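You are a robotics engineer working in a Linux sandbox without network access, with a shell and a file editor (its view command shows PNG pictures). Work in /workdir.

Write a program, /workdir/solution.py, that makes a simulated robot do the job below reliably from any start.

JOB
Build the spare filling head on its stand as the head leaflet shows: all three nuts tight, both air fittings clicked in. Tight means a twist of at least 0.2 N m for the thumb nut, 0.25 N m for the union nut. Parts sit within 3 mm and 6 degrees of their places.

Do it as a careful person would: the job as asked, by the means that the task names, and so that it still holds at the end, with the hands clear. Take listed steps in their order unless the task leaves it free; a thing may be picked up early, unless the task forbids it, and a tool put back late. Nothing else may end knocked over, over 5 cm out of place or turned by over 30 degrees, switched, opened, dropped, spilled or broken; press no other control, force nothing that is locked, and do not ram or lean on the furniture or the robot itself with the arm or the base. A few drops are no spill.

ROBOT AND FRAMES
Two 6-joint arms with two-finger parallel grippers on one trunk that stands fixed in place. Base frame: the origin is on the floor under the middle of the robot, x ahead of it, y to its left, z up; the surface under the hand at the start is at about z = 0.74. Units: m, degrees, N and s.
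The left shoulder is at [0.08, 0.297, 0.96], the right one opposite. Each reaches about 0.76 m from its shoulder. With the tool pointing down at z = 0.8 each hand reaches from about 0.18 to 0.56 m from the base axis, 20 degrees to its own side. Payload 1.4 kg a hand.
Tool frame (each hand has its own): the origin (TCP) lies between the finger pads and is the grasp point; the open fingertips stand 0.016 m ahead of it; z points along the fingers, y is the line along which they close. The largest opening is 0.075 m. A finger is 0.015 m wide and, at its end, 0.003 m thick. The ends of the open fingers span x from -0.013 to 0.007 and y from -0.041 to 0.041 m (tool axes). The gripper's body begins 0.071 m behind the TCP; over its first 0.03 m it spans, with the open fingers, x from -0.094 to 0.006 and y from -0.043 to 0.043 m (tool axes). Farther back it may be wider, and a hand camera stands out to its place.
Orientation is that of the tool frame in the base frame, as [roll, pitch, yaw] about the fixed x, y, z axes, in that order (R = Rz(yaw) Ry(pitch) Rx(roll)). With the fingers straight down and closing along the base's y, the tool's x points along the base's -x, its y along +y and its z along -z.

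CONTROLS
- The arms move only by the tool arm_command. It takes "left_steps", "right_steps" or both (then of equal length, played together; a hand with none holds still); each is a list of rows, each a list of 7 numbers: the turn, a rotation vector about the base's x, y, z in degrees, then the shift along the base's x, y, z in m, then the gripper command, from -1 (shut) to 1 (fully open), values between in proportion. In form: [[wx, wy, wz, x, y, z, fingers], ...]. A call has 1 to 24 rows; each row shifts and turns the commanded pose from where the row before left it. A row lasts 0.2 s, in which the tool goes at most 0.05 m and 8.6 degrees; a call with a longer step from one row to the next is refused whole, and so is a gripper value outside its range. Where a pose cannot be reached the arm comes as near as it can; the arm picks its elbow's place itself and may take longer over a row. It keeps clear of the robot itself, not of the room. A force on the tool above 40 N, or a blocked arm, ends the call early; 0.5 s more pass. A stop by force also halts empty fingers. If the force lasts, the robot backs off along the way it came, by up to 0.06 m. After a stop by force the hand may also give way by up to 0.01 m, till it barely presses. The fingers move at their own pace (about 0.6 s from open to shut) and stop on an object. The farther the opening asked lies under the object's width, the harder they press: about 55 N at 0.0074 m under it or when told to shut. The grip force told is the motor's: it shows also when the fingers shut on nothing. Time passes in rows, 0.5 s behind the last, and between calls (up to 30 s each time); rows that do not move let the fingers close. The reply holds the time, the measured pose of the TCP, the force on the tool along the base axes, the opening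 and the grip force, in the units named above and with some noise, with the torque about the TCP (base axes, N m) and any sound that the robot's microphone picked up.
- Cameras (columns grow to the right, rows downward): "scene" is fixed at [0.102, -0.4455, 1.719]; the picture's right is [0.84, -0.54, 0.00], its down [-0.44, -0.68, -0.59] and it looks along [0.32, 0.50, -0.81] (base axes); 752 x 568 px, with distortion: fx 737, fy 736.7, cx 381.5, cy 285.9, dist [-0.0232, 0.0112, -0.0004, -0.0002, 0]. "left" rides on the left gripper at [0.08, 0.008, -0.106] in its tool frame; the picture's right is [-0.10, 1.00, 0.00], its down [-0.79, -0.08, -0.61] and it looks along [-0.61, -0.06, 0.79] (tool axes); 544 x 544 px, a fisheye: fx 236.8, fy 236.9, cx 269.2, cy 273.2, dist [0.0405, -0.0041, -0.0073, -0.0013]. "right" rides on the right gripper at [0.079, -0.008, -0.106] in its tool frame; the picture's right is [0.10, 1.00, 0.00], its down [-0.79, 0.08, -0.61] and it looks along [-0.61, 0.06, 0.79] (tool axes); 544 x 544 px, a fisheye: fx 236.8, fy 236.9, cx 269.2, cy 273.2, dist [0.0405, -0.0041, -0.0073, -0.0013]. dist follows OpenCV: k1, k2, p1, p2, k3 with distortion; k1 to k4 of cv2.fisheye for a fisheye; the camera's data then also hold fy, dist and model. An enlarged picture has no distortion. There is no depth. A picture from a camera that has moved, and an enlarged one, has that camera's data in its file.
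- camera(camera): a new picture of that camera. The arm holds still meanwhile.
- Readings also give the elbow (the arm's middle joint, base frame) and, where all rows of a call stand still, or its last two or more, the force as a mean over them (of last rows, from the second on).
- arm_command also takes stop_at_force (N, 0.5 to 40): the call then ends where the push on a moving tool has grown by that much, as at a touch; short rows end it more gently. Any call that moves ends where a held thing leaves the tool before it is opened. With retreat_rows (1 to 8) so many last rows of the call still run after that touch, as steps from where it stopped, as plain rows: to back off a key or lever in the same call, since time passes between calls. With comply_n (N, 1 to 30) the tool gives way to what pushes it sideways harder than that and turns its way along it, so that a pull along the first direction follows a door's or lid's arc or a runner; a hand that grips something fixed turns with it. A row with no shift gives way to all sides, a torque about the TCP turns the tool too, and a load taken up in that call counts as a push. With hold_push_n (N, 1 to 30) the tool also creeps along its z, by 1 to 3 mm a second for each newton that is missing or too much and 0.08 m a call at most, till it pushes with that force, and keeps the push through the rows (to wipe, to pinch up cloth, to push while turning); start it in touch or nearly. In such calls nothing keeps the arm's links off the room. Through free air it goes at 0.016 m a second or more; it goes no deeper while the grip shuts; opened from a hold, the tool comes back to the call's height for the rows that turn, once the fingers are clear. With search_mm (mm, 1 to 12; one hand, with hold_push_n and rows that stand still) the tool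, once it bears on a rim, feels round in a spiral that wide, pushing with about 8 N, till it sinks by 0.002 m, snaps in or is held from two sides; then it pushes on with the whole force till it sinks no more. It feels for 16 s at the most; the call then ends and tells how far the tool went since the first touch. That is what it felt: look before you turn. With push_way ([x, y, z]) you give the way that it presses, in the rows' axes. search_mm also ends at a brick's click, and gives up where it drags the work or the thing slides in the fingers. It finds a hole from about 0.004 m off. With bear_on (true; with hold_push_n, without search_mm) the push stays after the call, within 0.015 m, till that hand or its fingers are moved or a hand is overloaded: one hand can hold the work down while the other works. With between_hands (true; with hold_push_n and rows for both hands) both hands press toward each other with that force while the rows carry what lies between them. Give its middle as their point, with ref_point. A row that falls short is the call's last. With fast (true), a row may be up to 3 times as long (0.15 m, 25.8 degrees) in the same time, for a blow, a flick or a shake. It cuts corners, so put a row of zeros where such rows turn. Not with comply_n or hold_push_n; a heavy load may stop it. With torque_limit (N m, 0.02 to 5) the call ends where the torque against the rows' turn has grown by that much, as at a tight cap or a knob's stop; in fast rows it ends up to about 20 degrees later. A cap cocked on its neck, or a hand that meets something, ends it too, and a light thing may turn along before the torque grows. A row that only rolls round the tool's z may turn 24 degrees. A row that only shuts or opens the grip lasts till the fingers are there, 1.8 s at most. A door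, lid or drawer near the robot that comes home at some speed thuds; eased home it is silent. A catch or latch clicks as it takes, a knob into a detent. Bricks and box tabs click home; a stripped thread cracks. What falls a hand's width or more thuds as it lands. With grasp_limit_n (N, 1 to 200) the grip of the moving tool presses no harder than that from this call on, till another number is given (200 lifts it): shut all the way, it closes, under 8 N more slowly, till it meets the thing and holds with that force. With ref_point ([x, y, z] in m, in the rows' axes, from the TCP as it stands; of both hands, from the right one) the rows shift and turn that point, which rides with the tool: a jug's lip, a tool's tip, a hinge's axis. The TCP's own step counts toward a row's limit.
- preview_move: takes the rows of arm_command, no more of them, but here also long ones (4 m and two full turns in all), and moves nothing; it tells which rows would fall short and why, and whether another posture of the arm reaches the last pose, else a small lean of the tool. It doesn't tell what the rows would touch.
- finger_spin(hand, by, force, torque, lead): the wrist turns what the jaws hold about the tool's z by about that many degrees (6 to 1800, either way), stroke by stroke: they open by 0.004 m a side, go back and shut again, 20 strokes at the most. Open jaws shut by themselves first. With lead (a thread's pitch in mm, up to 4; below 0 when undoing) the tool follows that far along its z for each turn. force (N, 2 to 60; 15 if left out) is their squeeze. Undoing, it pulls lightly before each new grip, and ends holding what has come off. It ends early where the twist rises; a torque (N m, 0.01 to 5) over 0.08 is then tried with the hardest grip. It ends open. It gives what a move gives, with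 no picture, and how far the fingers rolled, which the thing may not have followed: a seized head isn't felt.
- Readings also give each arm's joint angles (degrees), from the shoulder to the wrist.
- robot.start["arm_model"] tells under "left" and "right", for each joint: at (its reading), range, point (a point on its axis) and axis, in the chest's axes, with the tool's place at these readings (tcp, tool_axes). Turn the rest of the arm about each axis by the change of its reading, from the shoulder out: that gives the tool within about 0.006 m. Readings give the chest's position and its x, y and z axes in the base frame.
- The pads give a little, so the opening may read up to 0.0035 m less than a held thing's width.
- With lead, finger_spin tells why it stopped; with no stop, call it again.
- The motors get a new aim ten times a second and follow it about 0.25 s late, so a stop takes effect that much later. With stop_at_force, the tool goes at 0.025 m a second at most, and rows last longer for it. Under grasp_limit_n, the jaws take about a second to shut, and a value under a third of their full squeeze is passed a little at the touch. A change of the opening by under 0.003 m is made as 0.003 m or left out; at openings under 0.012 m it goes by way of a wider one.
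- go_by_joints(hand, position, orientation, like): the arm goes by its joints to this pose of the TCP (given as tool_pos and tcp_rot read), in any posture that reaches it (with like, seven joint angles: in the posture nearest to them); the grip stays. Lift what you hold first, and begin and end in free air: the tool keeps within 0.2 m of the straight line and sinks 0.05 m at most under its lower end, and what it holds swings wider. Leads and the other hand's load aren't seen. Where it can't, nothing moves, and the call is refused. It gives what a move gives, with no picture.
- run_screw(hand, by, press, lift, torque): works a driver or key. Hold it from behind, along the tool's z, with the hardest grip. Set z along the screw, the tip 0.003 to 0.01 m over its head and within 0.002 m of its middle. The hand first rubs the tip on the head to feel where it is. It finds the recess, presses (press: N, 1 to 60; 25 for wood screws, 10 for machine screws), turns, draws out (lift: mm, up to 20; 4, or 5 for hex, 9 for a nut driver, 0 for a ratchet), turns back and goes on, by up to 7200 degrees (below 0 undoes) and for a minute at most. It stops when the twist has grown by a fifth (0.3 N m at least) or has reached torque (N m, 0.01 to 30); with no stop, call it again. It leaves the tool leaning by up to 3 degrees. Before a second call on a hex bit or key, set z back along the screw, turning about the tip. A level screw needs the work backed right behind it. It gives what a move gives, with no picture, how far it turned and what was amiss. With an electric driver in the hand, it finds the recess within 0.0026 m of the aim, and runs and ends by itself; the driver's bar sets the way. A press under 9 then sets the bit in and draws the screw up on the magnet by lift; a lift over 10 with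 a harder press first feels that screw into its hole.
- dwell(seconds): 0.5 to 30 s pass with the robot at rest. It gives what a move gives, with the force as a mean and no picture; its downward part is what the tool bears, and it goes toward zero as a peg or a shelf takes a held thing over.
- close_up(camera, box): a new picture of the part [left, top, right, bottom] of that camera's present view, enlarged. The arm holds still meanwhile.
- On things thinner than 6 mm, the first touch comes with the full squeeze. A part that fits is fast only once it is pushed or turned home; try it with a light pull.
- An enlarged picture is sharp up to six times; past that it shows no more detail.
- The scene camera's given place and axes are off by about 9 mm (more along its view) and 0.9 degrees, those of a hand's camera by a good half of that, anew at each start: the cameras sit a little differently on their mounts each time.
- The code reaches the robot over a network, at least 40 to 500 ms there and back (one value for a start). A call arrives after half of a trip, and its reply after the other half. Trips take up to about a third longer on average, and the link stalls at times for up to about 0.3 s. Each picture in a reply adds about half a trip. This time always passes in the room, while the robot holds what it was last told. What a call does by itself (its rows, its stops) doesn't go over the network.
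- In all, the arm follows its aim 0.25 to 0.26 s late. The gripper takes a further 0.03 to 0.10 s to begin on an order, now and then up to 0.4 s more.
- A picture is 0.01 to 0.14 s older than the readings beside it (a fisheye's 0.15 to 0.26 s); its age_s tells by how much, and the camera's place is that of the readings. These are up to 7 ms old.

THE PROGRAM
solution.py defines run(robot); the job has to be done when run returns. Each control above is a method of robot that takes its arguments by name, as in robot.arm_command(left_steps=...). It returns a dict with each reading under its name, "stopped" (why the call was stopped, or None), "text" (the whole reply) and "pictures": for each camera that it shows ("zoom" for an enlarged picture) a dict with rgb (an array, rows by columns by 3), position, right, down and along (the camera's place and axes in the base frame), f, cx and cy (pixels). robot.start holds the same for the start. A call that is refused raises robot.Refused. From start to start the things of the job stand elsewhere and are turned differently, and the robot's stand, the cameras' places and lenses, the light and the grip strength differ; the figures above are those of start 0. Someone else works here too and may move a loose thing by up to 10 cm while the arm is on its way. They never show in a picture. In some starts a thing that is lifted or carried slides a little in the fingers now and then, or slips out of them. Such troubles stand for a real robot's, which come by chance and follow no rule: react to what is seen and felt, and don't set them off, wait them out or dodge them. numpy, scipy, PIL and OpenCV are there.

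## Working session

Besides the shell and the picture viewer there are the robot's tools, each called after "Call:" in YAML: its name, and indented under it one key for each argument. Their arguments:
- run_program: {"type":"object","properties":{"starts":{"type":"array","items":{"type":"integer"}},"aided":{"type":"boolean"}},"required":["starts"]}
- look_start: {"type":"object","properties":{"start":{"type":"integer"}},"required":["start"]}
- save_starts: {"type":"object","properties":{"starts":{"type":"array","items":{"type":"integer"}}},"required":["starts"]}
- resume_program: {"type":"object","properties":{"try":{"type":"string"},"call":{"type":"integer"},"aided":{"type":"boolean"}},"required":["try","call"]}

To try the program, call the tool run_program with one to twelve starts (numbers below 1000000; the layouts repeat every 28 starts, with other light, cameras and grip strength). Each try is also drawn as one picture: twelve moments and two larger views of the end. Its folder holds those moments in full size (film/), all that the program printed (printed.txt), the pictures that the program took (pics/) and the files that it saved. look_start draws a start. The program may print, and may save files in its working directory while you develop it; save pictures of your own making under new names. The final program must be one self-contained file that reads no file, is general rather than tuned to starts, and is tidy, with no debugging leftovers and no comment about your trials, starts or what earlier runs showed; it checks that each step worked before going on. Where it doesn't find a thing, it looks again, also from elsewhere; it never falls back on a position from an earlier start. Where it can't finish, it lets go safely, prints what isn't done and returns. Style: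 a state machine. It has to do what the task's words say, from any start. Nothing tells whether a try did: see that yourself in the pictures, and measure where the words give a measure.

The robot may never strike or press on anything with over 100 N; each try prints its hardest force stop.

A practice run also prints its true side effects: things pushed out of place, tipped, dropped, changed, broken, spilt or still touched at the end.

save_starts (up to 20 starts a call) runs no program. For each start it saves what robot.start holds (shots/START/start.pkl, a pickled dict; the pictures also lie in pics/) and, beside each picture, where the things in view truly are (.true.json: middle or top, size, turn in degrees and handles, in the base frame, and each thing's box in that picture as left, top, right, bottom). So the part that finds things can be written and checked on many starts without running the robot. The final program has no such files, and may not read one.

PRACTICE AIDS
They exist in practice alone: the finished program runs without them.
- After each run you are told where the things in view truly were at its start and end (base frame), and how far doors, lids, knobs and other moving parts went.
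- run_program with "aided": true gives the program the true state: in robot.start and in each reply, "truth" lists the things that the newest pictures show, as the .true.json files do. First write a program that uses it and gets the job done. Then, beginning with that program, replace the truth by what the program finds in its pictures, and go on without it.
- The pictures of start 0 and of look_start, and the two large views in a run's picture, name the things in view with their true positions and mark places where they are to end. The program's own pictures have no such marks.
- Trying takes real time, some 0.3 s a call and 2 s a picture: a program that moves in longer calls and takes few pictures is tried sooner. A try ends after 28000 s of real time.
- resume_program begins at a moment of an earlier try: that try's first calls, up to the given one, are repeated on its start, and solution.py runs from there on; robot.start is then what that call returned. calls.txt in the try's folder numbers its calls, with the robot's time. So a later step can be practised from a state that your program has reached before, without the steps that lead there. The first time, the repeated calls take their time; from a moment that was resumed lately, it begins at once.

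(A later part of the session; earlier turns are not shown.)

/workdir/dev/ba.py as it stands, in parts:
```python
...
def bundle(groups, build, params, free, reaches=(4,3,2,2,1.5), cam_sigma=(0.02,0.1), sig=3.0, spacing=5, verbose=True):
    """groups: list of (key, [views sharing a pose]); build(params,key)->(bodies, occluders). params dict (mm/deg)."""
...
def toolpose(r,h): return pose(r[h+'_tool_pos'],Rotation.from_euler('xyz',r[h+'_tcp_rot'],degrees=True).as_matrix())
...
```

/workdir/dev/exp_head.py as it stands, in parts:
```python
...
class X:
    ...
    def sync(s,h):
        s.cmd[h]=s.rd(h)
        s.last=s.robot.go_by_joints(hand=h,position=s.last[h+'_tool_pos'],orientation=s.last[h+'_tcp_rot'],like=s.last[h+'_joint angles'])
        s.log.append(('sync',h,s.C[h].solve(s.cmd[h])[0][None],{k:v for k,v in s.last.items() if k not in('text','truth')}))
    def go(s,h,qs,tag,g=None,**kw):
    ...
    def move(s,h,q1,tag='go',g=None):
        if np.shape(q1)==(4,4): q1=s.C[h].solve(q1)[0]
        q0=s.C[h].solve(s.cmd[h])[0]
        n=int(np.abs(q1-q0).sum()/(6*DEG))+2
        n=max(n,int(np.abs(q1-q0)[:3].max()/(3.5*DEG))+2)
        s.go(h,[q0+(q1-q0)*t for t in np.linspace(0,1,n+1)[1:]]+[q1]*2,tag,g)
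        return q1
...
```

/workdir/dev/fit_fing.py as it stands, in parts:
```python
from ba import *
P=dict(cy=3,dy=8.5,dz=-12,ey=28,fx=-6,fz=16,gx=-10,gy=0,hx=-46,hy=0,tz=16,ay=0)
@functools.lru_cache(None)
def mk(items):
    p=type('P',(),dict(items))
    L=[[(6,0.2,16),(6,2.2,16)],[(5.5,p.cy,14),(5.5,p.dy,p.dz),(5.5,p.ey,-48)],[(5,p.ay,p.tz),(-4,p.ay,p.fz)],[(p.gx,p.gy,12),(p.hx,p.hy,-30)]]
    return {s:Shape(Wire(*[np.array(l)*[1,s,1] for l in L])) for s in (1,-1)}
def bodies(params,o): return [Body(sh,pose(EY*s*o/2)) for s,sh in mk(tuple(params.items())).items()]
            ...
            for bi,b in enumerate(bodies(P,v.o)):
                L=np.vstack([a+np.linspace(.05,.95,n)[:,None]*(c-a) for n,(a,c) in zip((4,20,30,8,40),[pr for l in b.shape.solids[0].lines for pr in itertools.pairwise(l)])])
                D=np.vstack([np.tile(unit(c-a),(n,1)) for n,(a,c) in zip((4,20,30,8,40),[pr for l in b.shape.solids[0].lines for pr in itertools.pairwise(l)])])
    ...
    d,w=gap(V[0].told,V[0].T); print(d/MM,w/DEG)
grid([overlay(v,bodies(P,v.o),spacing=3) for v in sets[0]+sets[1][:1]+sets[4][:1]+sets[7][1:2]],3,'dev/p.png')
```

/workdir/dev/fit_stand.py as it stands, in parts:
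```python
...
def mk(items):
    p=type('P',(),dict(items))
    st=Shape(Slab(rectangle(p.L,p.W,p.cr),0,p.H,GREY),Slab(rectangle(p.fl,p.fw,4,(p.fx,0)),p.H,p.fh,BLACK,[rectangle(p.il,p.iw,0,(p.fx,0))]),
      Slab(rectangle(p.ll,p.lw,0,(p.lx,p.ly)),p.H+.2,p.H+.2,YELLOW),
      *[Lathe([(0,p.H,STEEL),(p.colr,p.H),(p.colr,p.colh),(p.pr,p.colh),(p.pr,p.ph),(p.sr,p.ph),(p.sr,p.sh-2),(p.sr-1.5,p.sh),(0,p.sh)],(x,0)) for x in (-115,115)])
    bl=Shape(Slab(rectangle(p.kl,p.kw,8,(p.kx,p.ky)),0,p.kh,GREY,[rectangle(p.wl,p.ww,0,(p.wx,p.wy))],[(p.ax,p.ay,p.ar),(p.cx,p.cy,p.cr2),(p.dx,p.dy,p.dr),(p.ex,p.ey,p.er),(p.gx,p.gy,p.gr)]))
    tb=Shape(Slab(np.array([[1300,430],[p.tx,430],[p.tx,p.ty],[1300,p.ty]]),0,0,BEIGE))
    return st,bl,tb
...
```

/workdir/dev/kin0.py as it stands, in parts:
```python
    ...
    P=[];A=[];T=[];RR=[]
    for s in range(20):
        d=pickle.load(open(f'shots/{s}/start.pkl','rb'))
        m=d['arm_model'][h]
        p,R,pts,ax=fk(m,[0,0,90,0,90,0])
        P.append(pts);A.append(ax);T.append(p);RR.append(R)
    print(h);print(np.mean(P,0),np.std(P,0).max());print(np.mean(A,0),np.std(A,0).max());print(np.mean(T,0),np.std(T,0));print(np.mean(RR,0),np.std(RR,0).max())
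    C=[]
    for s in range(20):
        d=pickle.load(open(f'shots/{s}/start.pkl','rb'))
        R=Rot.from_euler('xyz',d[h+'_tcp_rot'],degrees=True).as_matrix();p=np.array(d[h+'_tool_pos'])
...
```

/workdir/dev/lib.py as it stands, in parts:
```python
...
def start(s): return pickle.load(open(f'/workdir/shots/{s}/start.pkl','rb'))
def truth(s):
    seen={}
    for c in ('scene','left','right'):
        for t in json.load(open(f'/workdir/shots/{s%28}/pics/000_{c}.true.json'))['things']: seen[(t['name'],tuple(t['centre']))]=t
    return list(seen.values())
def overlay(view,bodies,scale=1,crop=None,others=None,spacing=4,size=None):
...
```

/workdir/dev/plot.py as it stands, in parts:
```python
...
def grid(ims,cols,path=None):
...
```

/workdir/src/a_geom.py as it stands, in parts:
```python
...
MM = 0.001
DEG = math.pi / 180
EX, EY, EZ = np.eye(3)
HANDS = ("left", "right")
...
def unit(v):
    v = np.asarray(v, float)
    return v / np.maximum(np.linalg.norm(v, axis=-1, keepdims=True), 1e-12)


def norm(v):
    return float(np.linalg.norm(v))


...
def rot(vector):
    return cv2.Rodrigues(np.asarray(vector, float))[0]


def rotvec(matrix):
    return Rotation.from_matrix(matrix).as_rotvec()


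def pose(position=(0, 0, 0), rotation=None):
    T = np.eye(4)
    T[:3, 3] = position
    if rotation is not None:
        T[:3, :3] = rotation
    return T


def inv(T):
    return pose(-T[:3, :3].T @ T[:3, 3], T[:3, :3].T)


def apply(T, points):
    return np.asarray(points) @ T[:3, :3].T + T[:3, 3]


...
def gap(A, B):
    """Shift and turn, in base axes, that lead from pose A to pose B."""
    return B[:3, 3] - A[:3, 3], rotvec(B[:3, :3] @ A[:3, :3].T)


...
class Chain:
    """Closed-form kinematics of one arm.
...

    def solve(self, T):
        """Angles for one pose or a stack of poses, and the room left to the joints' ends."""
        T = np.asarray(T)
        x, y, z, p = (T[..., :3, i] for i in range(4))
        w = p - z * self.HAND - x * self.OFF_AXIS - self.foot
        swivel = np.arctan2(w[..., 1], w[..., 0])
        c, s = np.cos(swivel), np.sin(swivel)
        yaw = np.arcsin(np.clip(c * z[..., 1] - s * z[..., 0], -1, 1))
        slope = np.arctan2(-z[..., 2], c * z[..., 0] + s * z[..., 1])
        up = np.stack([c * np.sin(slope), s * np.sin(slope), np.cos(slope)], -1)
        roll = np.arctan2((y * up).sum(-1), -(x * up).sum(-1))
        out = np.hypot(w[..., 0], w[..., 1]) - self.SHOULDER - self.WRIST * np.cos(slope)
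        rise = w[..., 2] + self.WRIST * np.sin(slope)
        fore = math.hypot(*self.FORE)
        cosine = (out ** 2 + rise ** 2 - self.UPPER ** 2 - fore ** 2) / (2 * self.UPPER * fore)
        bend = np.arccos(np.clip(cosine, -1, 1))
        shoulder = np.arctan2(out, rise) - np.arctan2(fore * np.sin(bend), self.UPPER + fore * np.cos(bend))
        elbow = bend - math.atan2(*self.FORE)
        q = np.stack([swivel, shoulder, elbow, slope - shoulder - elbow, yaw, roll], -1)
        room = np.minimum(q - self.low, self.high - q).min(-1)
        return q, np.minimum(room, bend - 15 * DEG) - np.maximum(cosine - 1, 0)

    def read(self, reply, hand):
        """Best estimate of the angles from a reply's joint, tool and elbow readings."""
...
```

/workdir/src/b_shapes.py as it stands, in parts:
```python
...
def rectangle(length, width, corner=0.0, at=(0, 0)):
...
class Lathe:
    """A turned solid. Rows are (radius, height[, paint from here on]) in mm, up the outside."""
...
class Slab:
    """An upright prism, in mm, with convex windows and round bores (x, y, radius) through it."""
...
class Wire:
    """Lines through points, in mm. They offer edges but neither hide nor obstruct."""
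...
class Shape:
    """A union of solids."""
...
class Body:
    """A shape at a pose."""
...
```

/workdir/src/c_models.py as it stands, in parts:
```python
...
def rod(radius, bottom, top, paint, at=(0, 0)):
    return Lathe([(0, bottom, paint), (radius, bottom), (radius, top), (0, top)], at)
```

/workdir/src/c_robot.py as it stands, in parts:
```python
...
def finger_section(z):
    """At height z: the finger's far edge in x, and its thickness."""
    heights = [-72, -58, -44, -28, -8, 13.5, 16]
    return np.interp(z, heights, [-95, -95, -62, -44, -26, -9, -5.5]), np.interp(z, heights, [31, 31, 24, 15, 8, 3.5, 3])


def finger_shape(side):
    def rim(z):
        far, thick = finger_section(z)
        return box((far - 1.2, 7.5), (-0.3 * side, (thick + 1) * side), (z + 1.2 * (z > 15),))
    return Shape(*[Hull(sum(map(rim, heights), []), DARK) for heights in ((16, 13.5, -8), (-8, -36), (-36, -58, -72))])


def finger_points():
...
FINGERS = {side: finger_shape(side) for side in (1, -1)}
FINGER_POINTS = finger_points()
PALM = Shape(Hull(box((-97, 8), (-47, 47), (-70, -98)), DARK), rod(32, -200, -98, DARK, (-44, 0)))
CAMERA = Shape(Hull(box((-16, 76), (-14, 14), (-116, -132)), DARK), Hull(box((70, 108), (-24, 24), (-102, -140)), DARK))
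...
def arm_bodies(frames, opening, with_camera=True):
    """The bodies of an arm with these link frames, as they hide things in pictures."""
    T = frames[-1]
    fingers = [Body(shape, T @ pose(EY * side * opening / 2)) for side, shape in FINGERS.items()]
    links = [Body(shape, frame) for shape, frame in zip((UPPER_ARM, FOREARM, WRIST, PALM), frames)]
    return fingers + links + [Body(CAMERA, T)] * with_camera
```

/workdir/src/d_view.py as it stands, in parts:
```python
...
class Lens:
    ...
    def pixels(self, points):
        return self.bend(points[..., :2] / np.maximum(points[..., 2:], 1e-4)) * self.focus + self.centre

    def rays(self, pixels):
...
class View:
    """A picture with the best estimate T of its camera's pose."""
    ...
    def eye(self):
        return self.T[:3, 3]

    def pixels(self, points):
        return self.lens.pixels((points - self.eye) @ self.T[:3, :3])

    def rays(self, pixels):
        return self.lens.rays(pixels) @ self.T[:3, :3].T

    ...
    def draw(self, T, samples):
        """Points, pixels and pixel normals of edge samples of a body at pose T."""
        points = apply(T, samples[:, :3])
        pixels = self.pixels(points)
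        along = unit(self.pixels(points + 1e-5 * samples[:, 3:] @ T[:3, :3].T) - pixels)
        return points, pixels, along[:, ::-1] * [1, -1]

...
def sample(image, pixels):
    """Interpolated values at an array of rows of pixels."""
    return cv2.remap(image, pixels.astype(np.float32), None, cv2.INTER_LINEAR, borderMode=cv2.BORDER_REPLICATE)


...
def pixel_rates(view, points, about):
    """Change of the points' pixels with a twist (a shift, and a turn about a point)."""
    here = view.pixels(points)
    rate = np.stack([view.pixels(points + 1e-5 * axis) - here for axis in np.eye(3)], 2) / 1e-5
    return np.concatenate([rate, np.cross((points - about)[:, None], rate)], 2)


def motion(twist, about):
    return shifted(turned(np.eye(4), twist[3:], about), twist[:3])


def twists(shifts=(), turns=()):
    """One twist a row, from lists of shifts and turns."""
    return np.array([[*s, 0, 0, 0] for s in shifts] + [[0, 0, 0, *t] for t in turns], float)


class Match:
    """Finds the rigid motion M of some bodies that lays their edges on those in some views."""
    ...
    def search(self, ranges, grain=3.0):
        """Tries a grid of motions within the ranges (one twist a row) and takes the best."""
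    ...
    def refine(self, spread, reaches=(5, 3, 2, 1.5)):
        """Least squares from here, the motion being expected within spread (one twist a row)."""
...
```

View /workdir/dev/p.png

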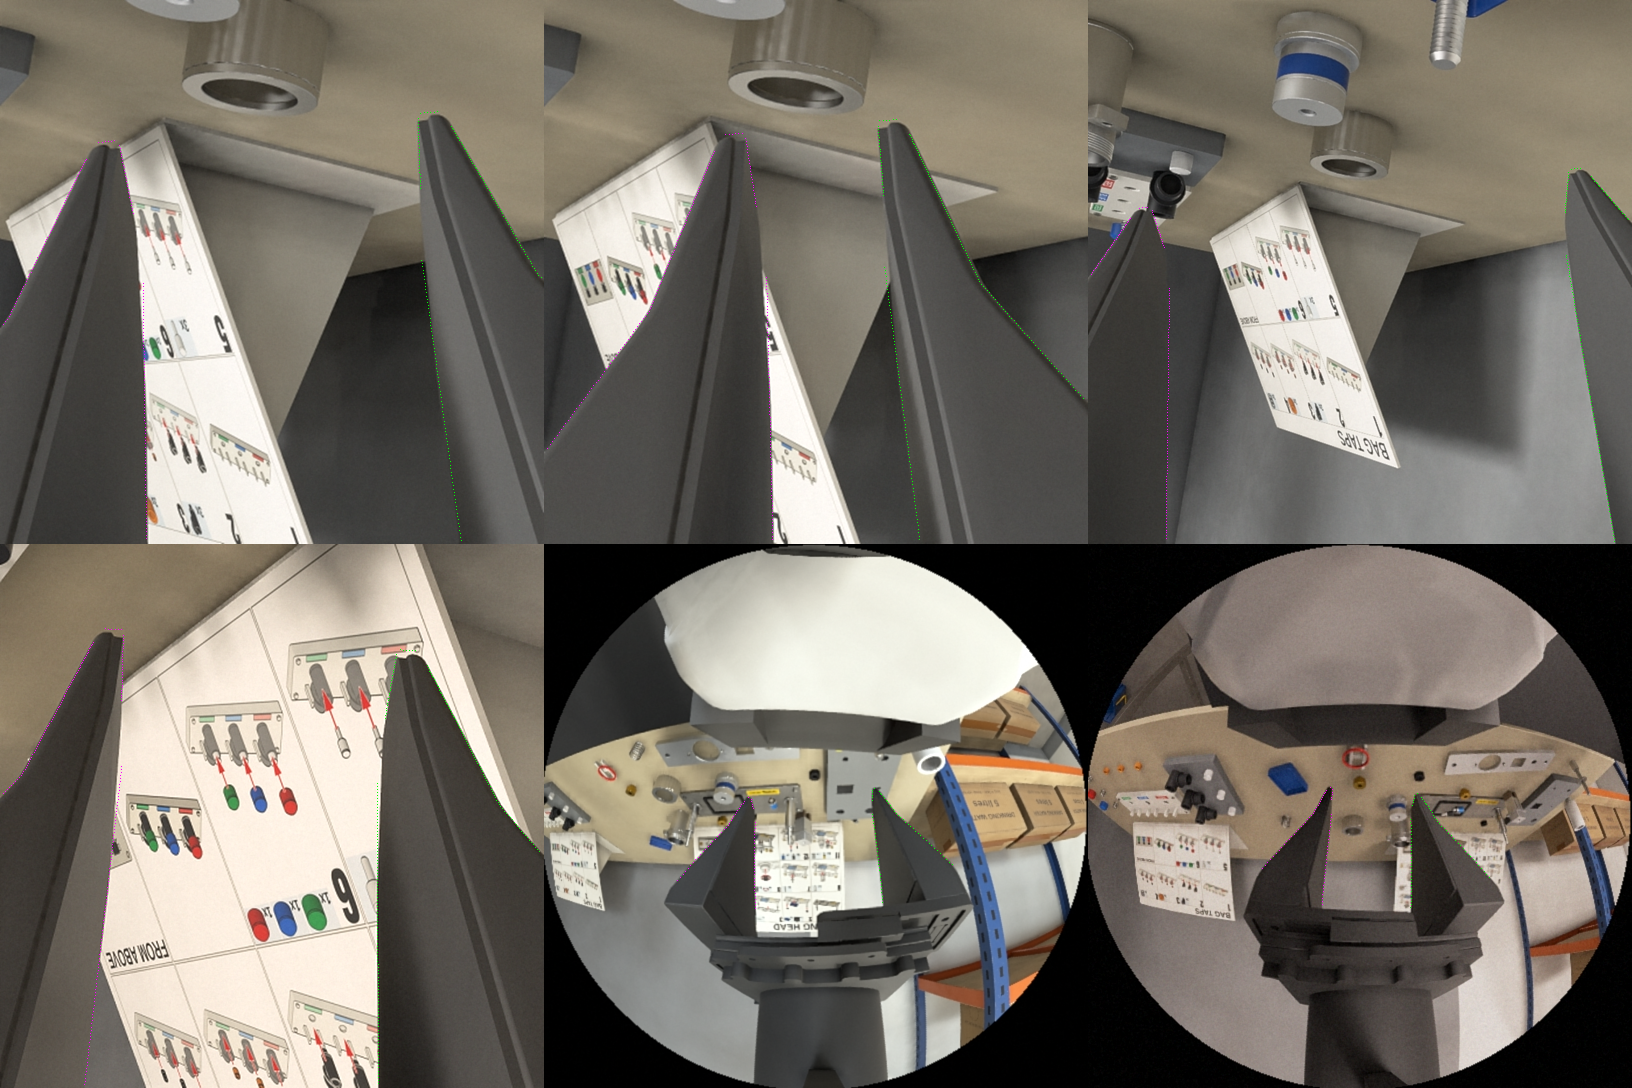

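```bash
cd /workdir; python - <<'E'
s=open('dev/fit_fing.py').read()
s=s.replace("P=dict(cy=3,dy=8.5,dz=-12,ey=28,fx=-6,fz=16,gx=-10,gy=0,hx=-46,hy=0,tz=16,ay=0)","P=dict(cy=3.17,dy=7.5,dz=-10.5,ey=23.1,fx=-6,gx=-9,hx=-47,hy=2,ay=0,kx=-19,kz=1,ky=0)")
s=s.replace("[(5,p.ay,p.tz),(-4,p.ay,p.fz)],[(p.gx,p.gy,12),(p.hx,p.hy,-30)]","[(5,p.ay,16),(-4,p.ay,16)],[(p.gx,p.ay,12),(p.kx,p.ky,p.kz),(p.hx,p.hy,-30)]").replace("(4,20,30,8,40)","(4,20,30,8,12,30)").replace("[(6,0.2,16),(6,2.2,16)]","[(6,0.2,15.7),(6,2.2,15.7)]")
s=s.replace("grid([overlay","""D=[]
for s in range(20):
    st=start(s)
    for h in HANDS:
        v=View(st['pictures'][h]); v.T=v.told=inv(toolpose(st,h))@v.told
        m=Match([v],bodies(P,st[h+'_opening']),about=v.eye,spacing=2).search(twists(np.eye(3)*12*MM),1).refine(np.diag([.005]*3+[.008]*3),(4,3,2,1.5,1.5))
        d,w=gap(v.told,inv(m.M)@v.T); D.append([*d/MM,*w/DEG,m.support])
D=np.array(D); print('mean',D.mean(0),'sd',D.std(0),D.min(0),D.max(0)); print(D[:8])
grid([overlay""")
open('dev/fit_fing.py','w').write(s)
E
python dev/fit_fing.py | tail -21
```

```text
2 0.10116875934909121 {'cy': 3.2, 'dy': 7.59, 'dz': -11.05, 'ey': 22.8, 'fx': -6.0, 'gx': -9.1, 'hx': -47.66, 'hy': 2.22, 'ay': 0.11, 'kx': -18.19, 'kz': 1.42, 'ky': 0.07}
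1.5 0.09765613517557621 {'cy': 3.14, 'dy': 7.56, 'dz': -11.03, 'ey': 22.81, 'fx': -6.0, 'gx': -9.17, 'hx': -47.55, 'hy': 2.21, 'ay': 0.11, 'kx': -18.2, 'kz': 1.41, 'ky': 0.07}
[-3.77 -1.7   8.34] [-0.07  0.11  0.38]
[ 0.24  0.35 -2.84] [-0.36 -0.28  0.7 ]
[-4.85 -2.06  8.67] [-0.23  0.58  0.21]
[-1.21  0.38 -2.81] [-0.45  0.18  0.6 ]
[ 0.28 -0.34  0.68] [-0.32  0.06 -0.88]
[ 4.54  4.33 -2.11] [-0.42  0.73  0.22]
[-6.32 -1.83  2.4 ] [-0.94  0.45 -0.54]
[-2.29 -8.78  1.71] [-0.16  0.05  0.61]
[-7.01  1.74  1.59] [-0.53  0.55 -0.1 ]
[ 0.25 -1.84  6.47] [-0.59 -0.11 -0.31]
mean [-0.82 -0.19  0.3  -0.14  0.19  0.03  0.9 ] sd [4.41 2.75 5.77 0.28 0.21 0.21 0.05] [ -7.95  -8.96 -11.91  -0.59  -0.25  -0.4    0.71] [ 6.68  4.68 12.83  0.55  0.57  0.47  0.98]
[[-4.43 -1.54  8.53 -0.1   0.32  0.28  0.84]
 [-0.88 -0.54 -2.96 -0.46  0.01  0.32  0.89]
 [ 0.12  1.1   0.75 -0.07 -0.01 -0.4   0.85]
 [ 5.14  4.68 -1.92 -0.27  0.42  0.18  0.92]
 [-6.18 -0.23  1.93 -0.49  0.29 -0.03  0.94]
 [-2.28 -8.96  1.53 -0.1  -0.13  0.46  0.95]
 [-6.5   2.17  1.78 -0.44  0.27  0.05  0.94]
 [ 0.39 -0.98  6.29 -0.34 -0.15 -0.06  0.91]]
```

```bash
cd /workdir; python - <<'E'
s=open('src/c_robot.py').read()
s=s.replace('''FINGER_POINTS = finger_points()
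''','''FINGER_LINES = ([(6, 0.2, 15.7), (6, 2.2, 15.7)], [(5.5, 3.15, 14), (5.5, 7.55, -11), (5.5, 22.8, -48)],
                [(5, 0.1, 16), (-4, 0.1, 16)], [(-9.2, 0.1, 12), (-18.2, 0.1, 1.4), (-47.5, 2.2, -30)])
FINGER_EDGES = {side: Shape(Wire(*[np.array(line) * (1, side, 1) for line in FINGER_LINES])) for side in (1, -1)}
FINGER_POINTS = finger_points()
''').replace("[-72, -58, -44, -28, -8, 13.5, 16]","[-72, -58, -44, -30, -11, 12, 16]").replace("[-95, -95, -62, -44, -26, -9, -5.5]","[-95, -95, -63, -48, -30, -9.5, -5.5]").replace("[31, 31, 24, 15, 8, 3.5, 3]","[30, 30, 21, 15.5, 7.6, 3.5, 3]").replace("((16, 13.5, -8), (-8, -36), (-36, -58, -72))","((16, -11), (-11, -44), (-44, -58, -72))")
open('src/c_robot.py','w').write(s)
E
cat > src/e_calib.py <<'E'


# --------------------------------------------------------------------------
# Where the arms truly are, learnt from every picture of the bench
# --------------------------------------------------------------------------

def carry(offset):
    """Turns a twist about a point into the same twist about that point plus offset."""
    A = np.eye(6)
    A[:3, 3:] = np.cross(np.eye(3), offset).T
    return A


def root(covariance):
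    """Twists, one a row, that span this covariance."""
    values, vectors = np.linalg.eigh(covariance)
    return (vectors * np.sqrt(np.maximum(values, 0))).T


class Calibration:
    """Estimates the base's place at the bench and, for each arm, the joints' offsets and sag."""
    BASE = [20 * MM, 20 * MM, 1.5 * MM, 1.5 * DEG]
    ARM = [*np.array([0.8, 1, 2, 3, 3, 3.5, 0, 1.5, 1, 0.5, 0.5, 0]) * DEG, *[MM] * 3, *[0.4 * DEG] * 3]
    PRIOR = np.array(BASE + ARM + ARM)
    SCATTER = np.diag([0.6 * MM] * 3 + [0.15 * DEG] * 3) ** 2

    def __init__(self, chains, base):
        self.chains, self.first_base = chains, base
        self.sightings, self.covariance = [], np.eye(len(self.PRIOR))
        self.adopt(np.zeros(len(self.PRIOR)))

    def adopt(self, state):
        self.state, values = state, state * self.PRIOR
        self.base = pose(values[:3], rot(EZ * values[3])) @ self.first_base
        arms = dict(zip(HANDS, values[4:].reshape(2, 3, 6)))
        self.offsets = {hand: arm[0] for hand, arm in arms.items()}
        self.sag = {hand: arm[1] for hand, arm in arms.items()}
        self.flange = {hand: motion(arm[2], np.zeros(3)) for hand, arm in arms.items()}

    @staticmethod
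    def levers(q):
        upper, fore, slope = np.moveaxis(np.cumsum(q[..., 1:4], -1), -1, 0)
        elbow = np.cos(fore - 14 * DEG) + 0.4 * np.cos(slope) - 1
        return np.stack([0 * upper, 0.26 * (np.sin(upper) + elbow), elbow, np.cos(slope),
                         np.sin(q[..., 4]) * np.sin(slope), 0 * upper], -1)

    def error(self, hand, q):
        return self.offsets[hand] + self.sag[hand] * self.levers(q)

    def frames(self, hand, q):
        *links, tool = self.chains[hand].frames(q + self.error(hand, q))
        return [self.base @ frame for frame in (*links, tool @ self.flange[hand])]

    def jacobian(self, hand, q):
        J = self.chains[hand].jacobian(q + self.error(hand, q))
        return np.vstack([self.base[:3, :3] @ J[:3], self.base[:3, :3] @ J[3:]])

    def solve(self, hand, T):
        chain = self.chains[hand]
        true, room = chain.solve(inv(self.base) @ T @ inv(self.flange[hand]), limits=False)
        q = true - self.error(hand, true - self.offsets[hand])
        return q, np.minimum(room, chain.room(q))

    def rates(self, hand, q):
        """The tool's pose, and how it moves with the state."""
        T, J = self.frames(hand, q)[-1], self.jacobian(hand, q)
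        arm = np.hstack([J, J * self.levers(q), np.kron(np.eye(2), T[:3, :3])])
        arms = [arm * (side == hand) for side in HANDS]
        return T, np.hstack([carry(T[:3, 3])[:, [0, 1, 2, 5]], *arms]) * self.PRIOR

    def doubt(self, hand, q):
        """Covariance of the tool's pose."""
        A = self.rates(hand, q)[1]
        return A @ self.covariance @ A.T + self.SCATTER

    def learn(self, hand, q, seen, information):
        """Takes in that the tool was seen at this pose, with this information about its twist."""
        covariance = np.linalg.inv(information + np.eye(6)) + self.SCATTER
        self.sightings = self.sightings[:20] + self.sightings[20:][-50:]
        self.sightings.append((hand, q, seen, root(np.linalg.inv(covariance))))
        for turn in range(3 if len(self.sightings) < 20 else 1):
            normal, pull = np.eye(len(self.state)), -self.state
            for side, angles, tool, whiten in self.sightings:
                T, A = self.rates(side, angles)
                A, miss = whiten @ A, whiten @ np.concatenate(gap(T, tool))
                expected = np.eye(6) + (turn == 0) * A @ self.covariance @ A.T
                trust = 1 / (1 + miss @ np.linalg.solve(expected, miss) / 20)
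                normal, pull = normal + trust * A.T @ A, pull + trust * A.T @ miss
            self.covariance = np.linalg.inv(normal)
            self.adopt(self.state + self.covariance @ pull)
E
python - <<'E'
s=open('/workdir/src/a_geom.py').read()
s=s.replace('''    def solve(self, T):
        """Angles for one pose or a stack of poses, and the room left to the joints' ends."""''','''    def room(self, q):
        """The angle left to the joints' ends and to a straight elbow."""
        bend = q[..., 2] + math.atan2(*self.FORE)
        return np.minimum(np.minimum(q - self.low, self.high - q).min(-1), bend - 12 * DEG)

    def solve(self, T):
        """Angles for one pose or a stack of poses; out of reach the elbow is straight."""''')
s=s.replace('''        q = np.stack([swivel, shoulder, elbow, slope - shoulder - elbow, yaw, roll], -1)
        room = np.minimum(q - self.low, self.high - q).min(-1)
        return q, np.minimum(room, bend - 15 * DEG) - np.maximum(cosine - 1, 0)
''','''        return np.stack([swivel, shoulder, elbow, slope - shoulder - elbow, yaw, roll], -1)
''')
open('/workdir/src/a_geom.py','w').write(s)
s=open('/workdir/src/e_calib.py').read()
s=s.replace('''        true, room = chain.solve(inv(self.base) @ T @ inv(self.flange[hand]), limits=False)
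        q = true - self.error(hand, true - self.offsets[hand])
        return q, np.minimum(room, chain.room(q))''','''        true = chain.solve(inv(self.base) @ T @ inv(self.flange[hand]))
        return true - self.error(hand, true - self.offsets[hand])''').replace('''        chain = self.chains[hand]
        true = chain.solve''','''        true = self.chains[hand].solve''')
open('/workdir/src/e_calib.py','w').write(s)
s=open('/workdir/dev/exp_head.py').read()
s=s.replace("solve(s.cmd[h])[0]","solve(s.cmd[h])").replace("solve(q1)[0]","solve(q1)")
open('/workdir/dev/exp_head.py','w').write(s)
E
cat > dev/fit_parts0.py <<'E'
from fit_stand import *
P=pickle.load(open('dev/cal.pkl','rb'))[0]
B=[Body(s,np.eye(4)) for s in mk(tuple(P.items()))]
st=start(0); C={h:Chain(st,h) for h in HANDS}
log=[l for l in pickle.load(open('runs/010_start0/log.pkl','rb')) if isinstance(l[2],dict)]
mount={}
for h in HANDS:
    l=[l for l in log if l[0]=='fing' and l[1]==h][0]; v=View(l[2]); v.T=inv(toolpose(l[3],h))@v.told; o=l[3][h+'_opening']
    m=Match([v],[Body(s,pose(EY*k*o/2)) for k,s in FINGER_EDGES.items()],about=v.eye,spacing=2).search(twists(np.eye(3)*14*MM),2).refine(np.diag([.005]*3+[.008]*3),(8,5,4,3,2))
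    mount[h]=inv(m.M)@v.T; print(h,m.twist*1000,m.support)
cal=Calibration(C,inv(pose([.52,.14,.74],rot(-EZ*90*DEG))))
out=[]; prev=None
for l in log:
    if l[0]=='fing': continue
    if l[0]!='full': prev=l; continue
    h=l[1]; q=C[h].read(l[3],h); F=cal.frames(h,q); T=F[-1]; v=View(l[2]); v.T=T@mount[h]; v.screens=arm_bodies(F,l[3][h+'_opening'],False)
    D=cal.doubt(h,q); t0=time.time()
    m=Match([v],B,about=T[:3,3],spacing=4)
    if np.sqrt(np.trace(D[3:,3:]))>1*DEG:
        m.search(twists(turns=np.eye(3)*9*DEG),3).search(twists(turns=np.eye(3)*2*DEG),1.5).refine(root(D),(6,5,4,3))
    m.refine(root(D)*2,(4,3,2,1.5,1.5))
    seen=inv(m.M)@T; cal.learn(h,q,seen,m.information/2)
    print(prev[0],h,m.count,round(m.support,2),m.twist[:3]/MM,m.twist[3:]/DEG,round(time.time()-t0,2))
    out.append((prev[0],h,q,seen@mount[h],prev[2],l[2],seen))
print(inv(cal.base)[:3,3]/MM,rotvec(inv(cal.base)[:3,:3])/DEG,{h:cal.offsets[h]/DEG for h in HANDS},{h:cal.sag[h]/DEG for h in HANDS},cal.state[16:22],cal.state[34:])
pickle.dump((out,cal.base),open('dev/parts.pkl','wb'))
E
python dev/fit_parts0.py
```

```text
left [ 3.97  1.74 -7.54  1.51 -5.6  -6.21] 0.9033460021018982
right [  0.14  -0.26   2.57   6.9    3.54 -11.55] 0.8967795372009277
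post left 952 0.31 [ 7.32 -2.05 -5.2 ] [-4.09 -1.07 -1.31] 0.08
post left 596 0.67 [ 8.47 -3.29  0.64] [2.41 3.69 3.39] 0.08
hole left 605 0.34 [-4.3  -0.61 -6.75] [ 1.59  0.54 -0.75] 0.02
hole left 767 0.43 [ 6.79 -2.26 -2.99] [0.46 0.89 0.46] 0.02
thumb nut left 1001 0.53 [ 4.44  1.1  -0.49] [-0.34  1.37  0.83] 0.03
thumb nut left 750 0.54 [-0.37 -0.26 -0.96] [0.65 0.76 0.28] 0.02
carrier plate left 456 0.59 [2.04 2.01 0.92] [0.12 0.68 0.06] 0.02
carrier plate left 847 0.59 [ 3.01  3.57 -1.41] [-1.25  0.59 -0.2 ] 0.03
window left 672 0.66 [3.11 0.35 2.07] [-1.1  -0.25  0.24] 0.02
window left 507 0.68 [ 1.14  0.77 -1.92] [-0.25  0.27 -0.25] 0.03
cap gripper left 1003 0.52 [ 1.23  1.17 -0.07] [-0.3   0.17  0.23] 0.03
cap gripper left 780 0.52 [ 0.89  0.14 -2.51] [-0.65  0.34 -0.23] 0.03
thumb nut left 916 0.6 [1.77 3.2  0.88] [-0.93  0.18 -0.08] 0.03
thumb nut left 1068 0.6 [-1.24  0.9   0.15] [-0.76  0.09  0.06] 0.04
photo eye left 945 0.55 [ 0.82 -0.94  0.78] [-0.48 -0.17  0.12] 0.04
photo eye left 727 0.61 [ 0.03 -0.77 -0.59] [ 0.74 -0.01 -0.24] 0.03
blue air fitting left 922 0.58 [0.79 1.84 0.86] [-0.45  0.07  0.  ] 0.04
blue air fitting left 920 0.64 [-0.2   0.15 -1.03] [-0.24  0.25  0.08] 0.04
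post left 856 0.53 [ 0.17 -0.24  0.23] [-0.3  -0.   -0.11] 0.04
post left 677 0.67 [-0.24  0.53 -0.42] [-0.58 -0.15  0.29] 0.02
buffer left 812 0.65 [ 0.86  1.34 -0.07] [-0.26  0.07 -0.23] 0.02
buffer left 916 0.6 [ 0.68 -0.04 -0.76] [ 0.16 -0.17 -0.38] 0.03
buffer left 842 0.61 [-1.15  0.98 -0.01] [-0.19  0.01  0.28] 0.03
buffer left 730 0.64 [ 0.51 -0.07 -0.47] [-0.41 -0.38  0.2 ] 0.03
black left 620 0.69 [ 0.88  0.41 -0.37] [ 0.1   0.12 -0.17] 0.02
black left 766 0.55 [ 1.34  1.08 -0.83] [-0.34 -0.27  0.02] 0.03
block left 467 0.66 [ 1.14  0.38 -0.61] [-0.04 -0.18 -0.08] 0.02
block left 800 0.6 [ 1.91  0.29 -0.41] [-0.38 -0.13 -0.26] 0.03
valve stem left 469 0.69 [-1.09 -0.02 -0.55] [-0.05 -0.03  0.3 ] 0.02
valve stem left 532 0.62 [ 2.48 -0.    0.1 ] [-0.22  0.23 -0.02] 0.03
nozzle liner left 451 0.55 [ 1.65  0.4  -1.13] [-0.2  -0.13 -0.1 ] 0.02
nozzle liner left 518 0.6 [ 1.64 -1.   -0.29] [-0.01 -0.04 -0.1 ] 0.03
union nut right 396 0.56 [-13.81 -15.87  -0.15] [-0.04 -0.17  0.07] 0.07
union nut right 264 0.49 [38.68 -0.85 -0.2 ] [ 1.41 -2.77 -1.52] 0.08
valve body right 700 0.39 [-1.72 -0.58  1.5 ] [1.95 1.91 1.42] 0.09
valve body right 238 0.34 [-1.74 -0.76  2.06] [ 0.08 -0.87  0.17] 0.03
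air cylinder right 1000 0.32 [-1.6  -0.03  4.39] [-0.63  0.02 -0.05] 0.03
air cylinder right 511 0.29 [3.85 2.39 0.96] [-1.04  0.16 -0.3 ] 0.03
valve gasket right 640 0.27 [ 2.75 -1.92  3.47] [-1.1   0.08  0.25] 0.03
valve gasket right 534 0.31 [-0.66 -2.18 -0.06] [ 0.06 -0.29  0.84] 0.03
drip dish right 797 0.32 [-3.12 -3.34  0.83] [-0.35 -0.36 -0.09] 0.03
drip dish right 610 0.19 [1.32 3.53 2.09] [-1.38  0.11  0.09] 0.03
valve spring right 796 0.35 [-3.35 -4.39 -0.36] [-0.26 -0.25 -0.26] 0.03
valve spring right 892 0.15 [ 0.97 -0.04  5.38] [-0.44  0.41 -0.59] 0.03
[522.95 103.14 736.16] [ -0.    -0.   -91.68] {'left': array([-1.12,  0.17, -0.19, -3.02, -2.45,  1.61]), 'right': array([ 1.07,  1.66, -2.09,  2.  , -0.17,  2.6 ])} {'left': array([ 0.  , -0.12,  0.27,  0.45, -0.06,  0.  ]), 'right': array([ 0.  , -2.17,  1.02, -0.04, -1.4 ,  0.  ])} [ 1.1   0.61 -1.26 -0.15 -0.84 -0.14] [-1.31 -0.86 -0.6   2.17 -1.85  0.35]
```

```bash
cd /workdir; cat >> src/d_view.py <<'E'

    def fit(self, spread):
        """Searches the ways within spread that show most in the views, then refines."""
        if not self.samples:
            return self
        drawn = [(view, *view.draw(self.M, rows)) for view, rows in self.samples]
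        A = np.vstack([np.einsum("ni,nij->nj", normals, pixel_rates(view, points, self.about))
                       for view, points, _, normals in drawn]) @ spread.T
        _, sizes, ways = np.linalg.svd(A / math.sqrt(len(A)), full_matrices=False)
        if sizes[0] > 1.5:
            self.search(3 * ways[:3] @ spread, grain=2.0)
        if sizes[0] > 5:
            self.search((ways * np.minimum(3, max(4, sizes[0] / 2) / sizes)[:, None])[:4] @ spread, grain=1.5)
        return self.refine(2 * spread, (5, 4, 3, 2, 1.5))
E
python - <<'E'
s=open('/workdir/dev/fit_parts0.py').read()
a=s.index("out=[]; prev=None"); b=s.index("print(inv(cal.base)")
s=s[:a]+'''log=[l for l in log if l[0]!='fing']; pairs=list(zip(log[::2],log[1::2])); out={}
for i in [13,5,17,42,43,40,41]+list(range(44))*2:
    if i in out: continue
    prev,l=pairs[i]
    h=l[1]; q=C[h].read(l[3],h); F=cal.frames(h,q); T=F[-1]; v=View(l[2]); v.T=T@mount[h]; v.screens=arm_bodies(F,l[3][h+'_opening'],False)
    D=cal.doubt(h,q); t0=time.time()
    m=Match([v],B,about=T[:3,3],spacing=4).fit(root(D))
    seen=inv(m.M)@T
    print(i,h,m.count,round(m.support,2),m.twist[:3]/MM,m.twist[3:]/DEG,round(time.time()-t0,2))
    if m.support>0.42: cal.learn(h,q,seen,m.information/2); out[i]=(prev[0],h,q,seen@mount[h],prev[2],l[2],seen)
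'''+s[b:]
open('/workdir/dev/fit_parts0.py','w').write(s)
E
python dev/fit_parts0.py
```

```text
left [ 3.97  1.74 -7.54  1.51 -5.6  -6.21] 0.9033460021018982
right [  0.14  -0.26   2.57   6.9    3.54 -11.55] 0.8967795372009277
13 left 1076 0.6 [15.38 -1.47 -3.56] [-1.91  2.56  1.6 ] 0.16
5 left 747 0.57 [-1.21 -3.84 -1.61] [ 0.56  0.9  -0.19] 0.02
17 left 924 0.64 [ 1.03  0.07 -1.2 ] [-0.09  0.14  0.13] 0.02
42 right 946 0.54 [-8.34 -5.47 -4.74] [ 0.58 -0.21  0.76] 0.09
43 right 907 0.66 [-0.23 -4.87  0.84] [-0.23 -0.18  0.42] 0.03
40 right 944 0.56 [-0.6   0.28 -0.82] [0.19 0.11 0.03] 0.02
41 right 586 0.56 [ 2.38 -1.43  1.47] [-0.06 -0.49 -0.25] 0.01
0 left 991 0.54 [ 4.58 -0.47  1.3 ] [-0.13 -0.27 -0.12] 0.02
1 left 732 0.7 [-1.47  1.55  0.28] [-0.44  0.41  0.46] 0.02
2 left 596 0.62 [ 0.07  1.4  -2.1 ] [ 0.34  0.23 -0.44] 0.01
3 left 799 0.5 [ 0.89 -1.23 -2.53] [ 0.26  0.53 -0.05] 0.02
4 left 1005 0.52 [ 0.27 -0.04  0.4 ] [ 0.18 -0.01  0.33] 0.02
6 left 457 0.59 [ 0.06  1.16 -1.08] [ 0.41  0.29 -0.09] 0.01
7 left 850 0.61 [ 1.11  0.49 -0.54] [-0.17  0.14  0.13] 0.02
8 left 674 0.67 [ 0.73 -0.48  0.44] [-0.69 -0.24  0.12] 0.01
9 left 512 0.69 [-0.43  0.23 -0.98] [ 0.3  -0.19 -0.07] 0.01
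10 left 1005 0.53 [0.33 0.14 0.2 ] [ 0.07 -0.05  0.22] 0.02
11 left 775 0.53 [ 0.74 -0.01 -0.16] [-0.35 -0.06 -0.15] 0.02
12 left 919 0.6 [1.19 0.35 1.03] [-0.16 -0.34 -0.06] 0.02
14 left 949 0.55 [-0.06 -1.62  0.87] [-0.22 -0.16  0.17] 0.02
15 left 728 0.6 [-0.06 -1.22 -0.54] [ 0.75 -0.1  -0.23] 0.01
16 left 922 0.58 [0.48 0.32 0.56] [-0.25 -0.15  0.01] 0.02
18 left 856 0.52 [-0.4  -0.69  0.21] [-0.14 -0.02 -0.07] 0.02
19 left 678 0.67 [-0.57 -0.07  0.04] [-0.35 -0.12  0.33] 0.01
20 left 812 0.66 [ 1.02  0.16 -0.23] [-0.13 -0.02 -0.22] 0.01
21 left 915 0.6 [ 0.42 -0.74 -0.64] [ 0.23 -0.26 -0.36] 0.02
22 left 844 0.61 [-1.08  0.27 -0.17] [-0.1  -0.05  0.3 ] 0.02
23 left 727 0.65 [ 0.16 -0.36 -0.01] [-0.27 -0.34  0.21] 0.01
24 left 621 0.7 [ 0.88 -0.02 -0.4 ] [ 0.17  0.05 -0.16] 0.01
25 left 766 0.56 [ 1.28  0.71 -0.78] [-0.25 -0.22  0.03] 0.01
26 left 467 0.66 [ 1.28  0.06 -0.67] [ 0.05 -0.2  -0.07] 0.01
27 left 801 0.6 [ 1.65 -0.06 -0.38] [-0.29 -0.17 -0.25] 0.01
28 left 469 0.69 [-0.94 -0.32 -0.64] [ 0.03 -0.05  0.31] 0.01
29 left 533 0.62 [ 2.48 -0.31  0.24] [-0.17  0.23 -0.02] 0.01
30 left 451 0.56 [ 1.61  0.17 -0.93] [-0.07 -0.08 -0.1 ] 0.01
31 left 518 0.6 [ 1.53 -1.36 -0.09] [ 0.12 -0.03 -0.12] 0.01
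32 right 385 0.4 [ 2.96 -4.91  5.01] [-0.32 -0.39  0.69] 0.01
33 right 264 0.46 [ 0.15 -0.41  5.05] [-0.24 -0.85  0.25] 0.01
34 right 581 0.52 [-3.49  0.74 -2.65] [-0.2  -0.41 -0.24] 0.01
35 right 222 0.34 [ 0.99 -5.48  1.49] [-1.12  0.86  0.23] 0.01
36 right 1011 0.55 [-0.14 -1.98 -0.12] [-0.13 -0.09 -0.14] 0.02
37 right 493 0.57 [ 1.33 -1.51 -0.8 ] [-0.21 -0.12 -0.02] 0.01
38 right 571 0.47 [-3.8  -3.8  -0.02] [-0.46  0.21 -0.29] 0.01
39 right 591 0.58 [-1.11 -0.33 -0.26] [-0.94  0.57  0.26] 0.01
32 right 387 0.55 [ 1.96 -4.69  1.78] [-0.35  1.44 -1.44] 0.01
35 right 230 0.49 [ 1.51 -3.4   3.17] [-0.21 -0.28  0.16] 0.01
[524.8  108.46 735.24] [ -0.   -0.  -91.1] {'left': array([-0.44,  0.08,  0.2 , -3.38, -2.48,  1.68]), 'right': array([-1.95, -0.37,  1.13, -0.95,  0.37,  0.24])} {'left': array([ 0.  , -0.27,  0.59,  0.29, -0.11,  0.  ]), 'right': array([ 0.  ,  1.05, -1.11,  0.86,  0.07,  0.  ])} [ 1.18  0.47 -1.51 -0.15 -0.87 -0.09] [ 0.93  0.34 -2.67 -0.28  0.06 -0.09]
```

```bash
cd /workdir; cat > dev/fit_parts.py <<'E'
from ba import *
out,BASE=pickle.load(open('dev/parts.pkl','rb'))
V={}
for i,o in out.items(): V[i]=View(o[4]); V[i].T=o[3]
N=lambda **k:k
DEF={
'thumb nut':([4,5],N(r0=7.5,z0=7,r=13,h=20,b=4),lambda p:[Lathe([(p.b,0),(p.r0,0),(p.r0,p.z0),(p.r,p.z0),(p.r,p.h),(p.b,p.h)])]),
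'buffer':([20,21],N(r=11,h=12,b=4.8),lambda p:[Lathe([(p.b,0),(p.r,0),(p.r,p.h),(p.b,p.h)])]),
'photo eye':([14,15,16],N(r0=6,z0=22,r1=8.5,z1=25,r2=7.5,z2=44,r3=5.5,h=46),lambda p:[Lathe([(0,0),(p.r0,0),(p.r0,p.z0),(p.r1,p.z0),(p.r1,p.z1),(p.r2,p.z1),(p.r2,p.z2),(p.r3,p.h),(0,p.h)])]),
'valve stem':([28,29],N(r0=9,z0=24,r1=5,z1=58,r2=14.5,z2=62,r3=4.5,h=98),lambda p:[Lathe([(0,0),(p.r0,0),(p.r0,p.z0),(p.r1,p.z0),(p.r1,p.z1),(p.r2,p.z1),(p.r2,p.z2),(p.r3,p.z2),(p.r3,p.h),(0,p.h)])]),
'nozzle liner':([30,31],N(r0=10,z0=10,r=20.5,z1=18,h=103,b=15.5),lambda p:[Lathe([(6,0),(p.r0,0),(p.r0,p.z0),(p.r,p.z1),(p.r,p.h),(p.b,p.h),(p.b,30),(6,20)])]),
'union nut':([32,33],N(r=29.5,z0=30,r1=28,h=34,b=20,z1=29),lambda p:[Lathe([(26,0),(p.r,0),(p.r,p.z0),(p.r1,p.h),(p.b,p.h),(p.b,p.z1),(26,p.z1)])]),
'air cylinder':([36,37],N(r=24.5,z0=16,r1=18.5,z1=22,z2=35,h=48,b=4),lambda p:[Lathe([(0,0),(p.r,0),(p.r,p.z0),(p.r1,p.z0),(p.r1,p.z1),(p.r1,p.z2),(p.r1,p.h),(p.b,p.h),(p.b,38),(0,38)])]),
'valve gasket':([38,39],N(r=24.5,b=21,z0=8,h=13),lambda p:[Lathe([(p.b,p.z0),(p.r,p.z0),(p.r,p.h),(p.b,p.h)])]),
'valve spring':([42,43],N(r=12.5,b=10.5,h=26),lambda p:[Lathe([(p.b,0),(p.r,0),(p.r,p.h),(p.b,p.h)])]),
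'drip dish':([40,41],N(l=80,w=54,h=18,t=2,f=2),lambda p:[Slab(rectangle(p.l,p.w,5),0,p.h,0,[rectangle(p.l-2*p.t,p.w-2*p.t,3)]),Slab(rectangle(p.l-2*p.t,p.w-2*p.t,3),p.f,p.f,0)]),
'valve body':([34,35],N(r0=24,z0=54,r1=28,z1=58,r2=25,h=79,b=21.5,el=77,ew=16,ez=62,hr=3),lambda p:[Lathe([(11,0),(p.r0,0),(p.r0,p.z0),(p.r1,p.z0),(p.r1,p.z1),(p.r2,p.z1),(p.r2,p.h),(p.b,p.h),(p.b,4),(11,4)])]+[Slab(rectangle(p.el/2-24,p.ew,0,(s*(p.el/4+12),0)),p.z0,p.ez,0,[],[(s*32.5,0,p.hr)]) for s in(1,-1)]),
'cap gripper':([10,11,18],N(l=42,w=38,z0=60,z1=64,l1=32,w1=28,h=80,b=3.5,l0=32,w0=28,zj=25,jl=10,jw=20,jx=9),lambda p:[Slab(rectangle(p.l,p.w),p.z0,p.z1,0),Slab(rectangle(p.l1,p.w1),p.z1,p.h,0,[],[(0,0,p.b)]),Slab(rectangle(p.l0,p.w0),p.zj,p.z0,0)]+[Slab(rectangle(p.jl,p.jw,0,(s*p.jx,0)),0,p.zj,0) for s in(1,-1)]),
'carrier plate':([2,3,8,9],N(l=260,w=60,h=10,sr=4.5,sx=115,ex=-80,er=6.5,gx=-36,gl=33,gw=29,vx=35,vr=25,px=32.5,pr=2,ph=17),lambda p:[Slab(rectangle(p.l,p.w,5),0,p.h,0,[rectangle(p.gl,p.gw,0,(p.gx,0))],[(p.sx,0,p.sr),(-p.sx,0,p.sr),(p.ex,0,p.er),(p.vx,0,p.vr)])]+[rod(p.pr,p.h,p.ph,0,(p.vx+s*p.px,0)) for s in(1,-1)]),
}
W=inv(pose([.52,.13,.74],rot(-EZ*90*DEG)))
TR={}
for t in truth(0): TR.setdefault(t['name'],t)
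def ns(d): return type('P',(),dict(d))
@functools.lru_cache(None)
def shape(name,items): return Shape(*DEF[name][2](ns(items)))
def build(p,name): return [Body(shape(name,tuple((k,v) for k,v in p.items() if k not in 'XYA')),pose([p['X']*MM,p['Y']*MM,0],rot(EZ*p['A']*DEG)))],[]
def side(v,b,k=None,size=420):
    c=b.middle; z=unit(c-v.eye); x=unit(np.cross(z,EZ)); y=np.cross(z,x)
    pic=dict(rgb=np.zeros((size,size,3),np.uint8),f=size/2/(b.shape.radius*0.95)*norm(c-v.eye),cx=size/2,cy=size/2,position=v.eye,right=x,down=y,along=z); u=View(pic)
    px=np.stack(np.meshgrid(np.arange(size),np.arange(size)),-1); u.rgb=(255*(sample(v.rgb,v.pixels(v.eye+u.rays(px)))/255)**0.75).astype(np.uint8)
    return overlay(u,[b],spacing=5)
if __name__=='__main__':
    ims=[];res={}
    for name,(ids,p,_) in DEF.items():
        c=apply(W,TR[name]['centre']); p=dict(p,X=c[0]/MM,Y=c[1]/MM,A=TR[name]['yaw']+90); vs=[V[i] for i in ids]
        m=Match(vs,build(p,name)[0]).search(twists([EX*.015,EY*.015]),2); p['X']+=m.twist[0]/MM; p['Y']+=m.twist[1]/MM
        for v in vs:
            m=Match([v],build(p,name)[0]).search(twists(v.T[:3,:2].T*.002),1); v.T=inv(m.M)@v.T
        bundle([(name,[v]) for v in vs],build,p,list(p),(8,6,4,3,2,2),cam_sigma=(0.0001,0.002),sig={'h':0.1},verbose=False,spacing=3)
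        print(name,c[:2]/MM,np.array([p['X'],p['Y']])-c[:2]/MM,' '.join(f'{k}={v:.1f}' for k,v in p.items()))
        ims+=[side(v,build(p,name)[0][0]) for v in vs[:2]]; res[name]=p
    grid(ims[::2]+[ims[21],ims[23]],5,'dev/p.png')
E
python dev/fit_parts.py
```

```text
thumb nut [  45. -100.] [-10.18   3.89] r0=7.6 z0=7.4 r=13.1 h=19.9 b=4.3 X=34.8 Y=-96.1 A=-80.0
buffer [-143. -118.] [-10.04   4.88] r=11.1 h=11.8 b=4.5 X=-153.0 Y=-113.1 A=6.0
photo eye [ -82. -138.] [-9.61  4.75] r0=6.0 z0=23.0 r1=8.3 z1=24.1 r2=7.4 z2=43.8 r3=5.5 h=45.9 X=-91.6 Y=-133.3 A=-33.0
valve stem [-347. -235.] [-12.28   2.74] r0=9.0 z0=25.6 r1=5.0 z1=56.0 r2=14.2 z2=59.5 r3=5.1 h=98.0 X=-359.3 Y=-232.3 A=-81.0
nozzle liner [-367.   10.] [-11.96   5.52] r0=9.8 z0=10.0 r=20.7 z1=16.9 h=103.0 b=15.0 X=-379.0 Y=15.5 A=-77.0
union nut [475. 101.] [-14.04   4.51] r=29.6 z0=30.1 r1=29.0 h=33.7 b=20.7 z1=28.1 X=461.0 Y=105.5 A=59.0
air cylinder [352.  27.] [-5.95  2.81] r=24.8 z0=14.7 r1=20.0 z1=21.5 z2=35.7 h=48.2 b=4.4 X=346.1 Y=29.8 A=193.0
valve gasket [ 300. -165.] [-7.08  0.82] r=24.7 b=21.1 z0=9.0 h=13.0 X=292.9 Y=-164.2 A=-0.0
valve spring [151. -72.] [-10.68   5.26] r=12.3 b=10.7 h=25.9 X=140.3 Y=-66.7 A=-19.0
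drip dish [226.  37.] [-7.71  4.63] l=79.8 w=54.2 h=18.0 t=1.8 f=0.1 X=218.3 Y=41.6 A=261.5
valve body [448. -91.] [-8.38  3.86] r0=25.1 z0=54.3 r1=28.2 z1=58.3 r2=24.6 h=79.0 b=21.0 el=77.1 ew=22.2 ez=62.5 hr=2.9 X=439.6 Y=-87.1 A=147.2
cap gripper [-40.  65.] [-9.72  5.34] l=42.3 w=37.1 z0=58.5 z1=63.5 l1=32.0 w1=28.1 h=80.0 b=3.4 l0=30.6 w0=29.1 zj=22.2 jl=11.2 jw=19.5 jx=9.1 X=-49.7 Y=70.3 A=-19.7
carrier plate [  41. -207.] [-7.95  2.11] l=264.3 w=61.2 h=9.9 sr=4.5 sx=115.8 ex=-81.2 er=6.4 gx=-36.3 gl=33.3 gw=29.4 vx=34.8 vr=25.1 px=32.6 pr=2.0 ph=18.0 X=33.0 Y=-204.9 A=-1.6
```

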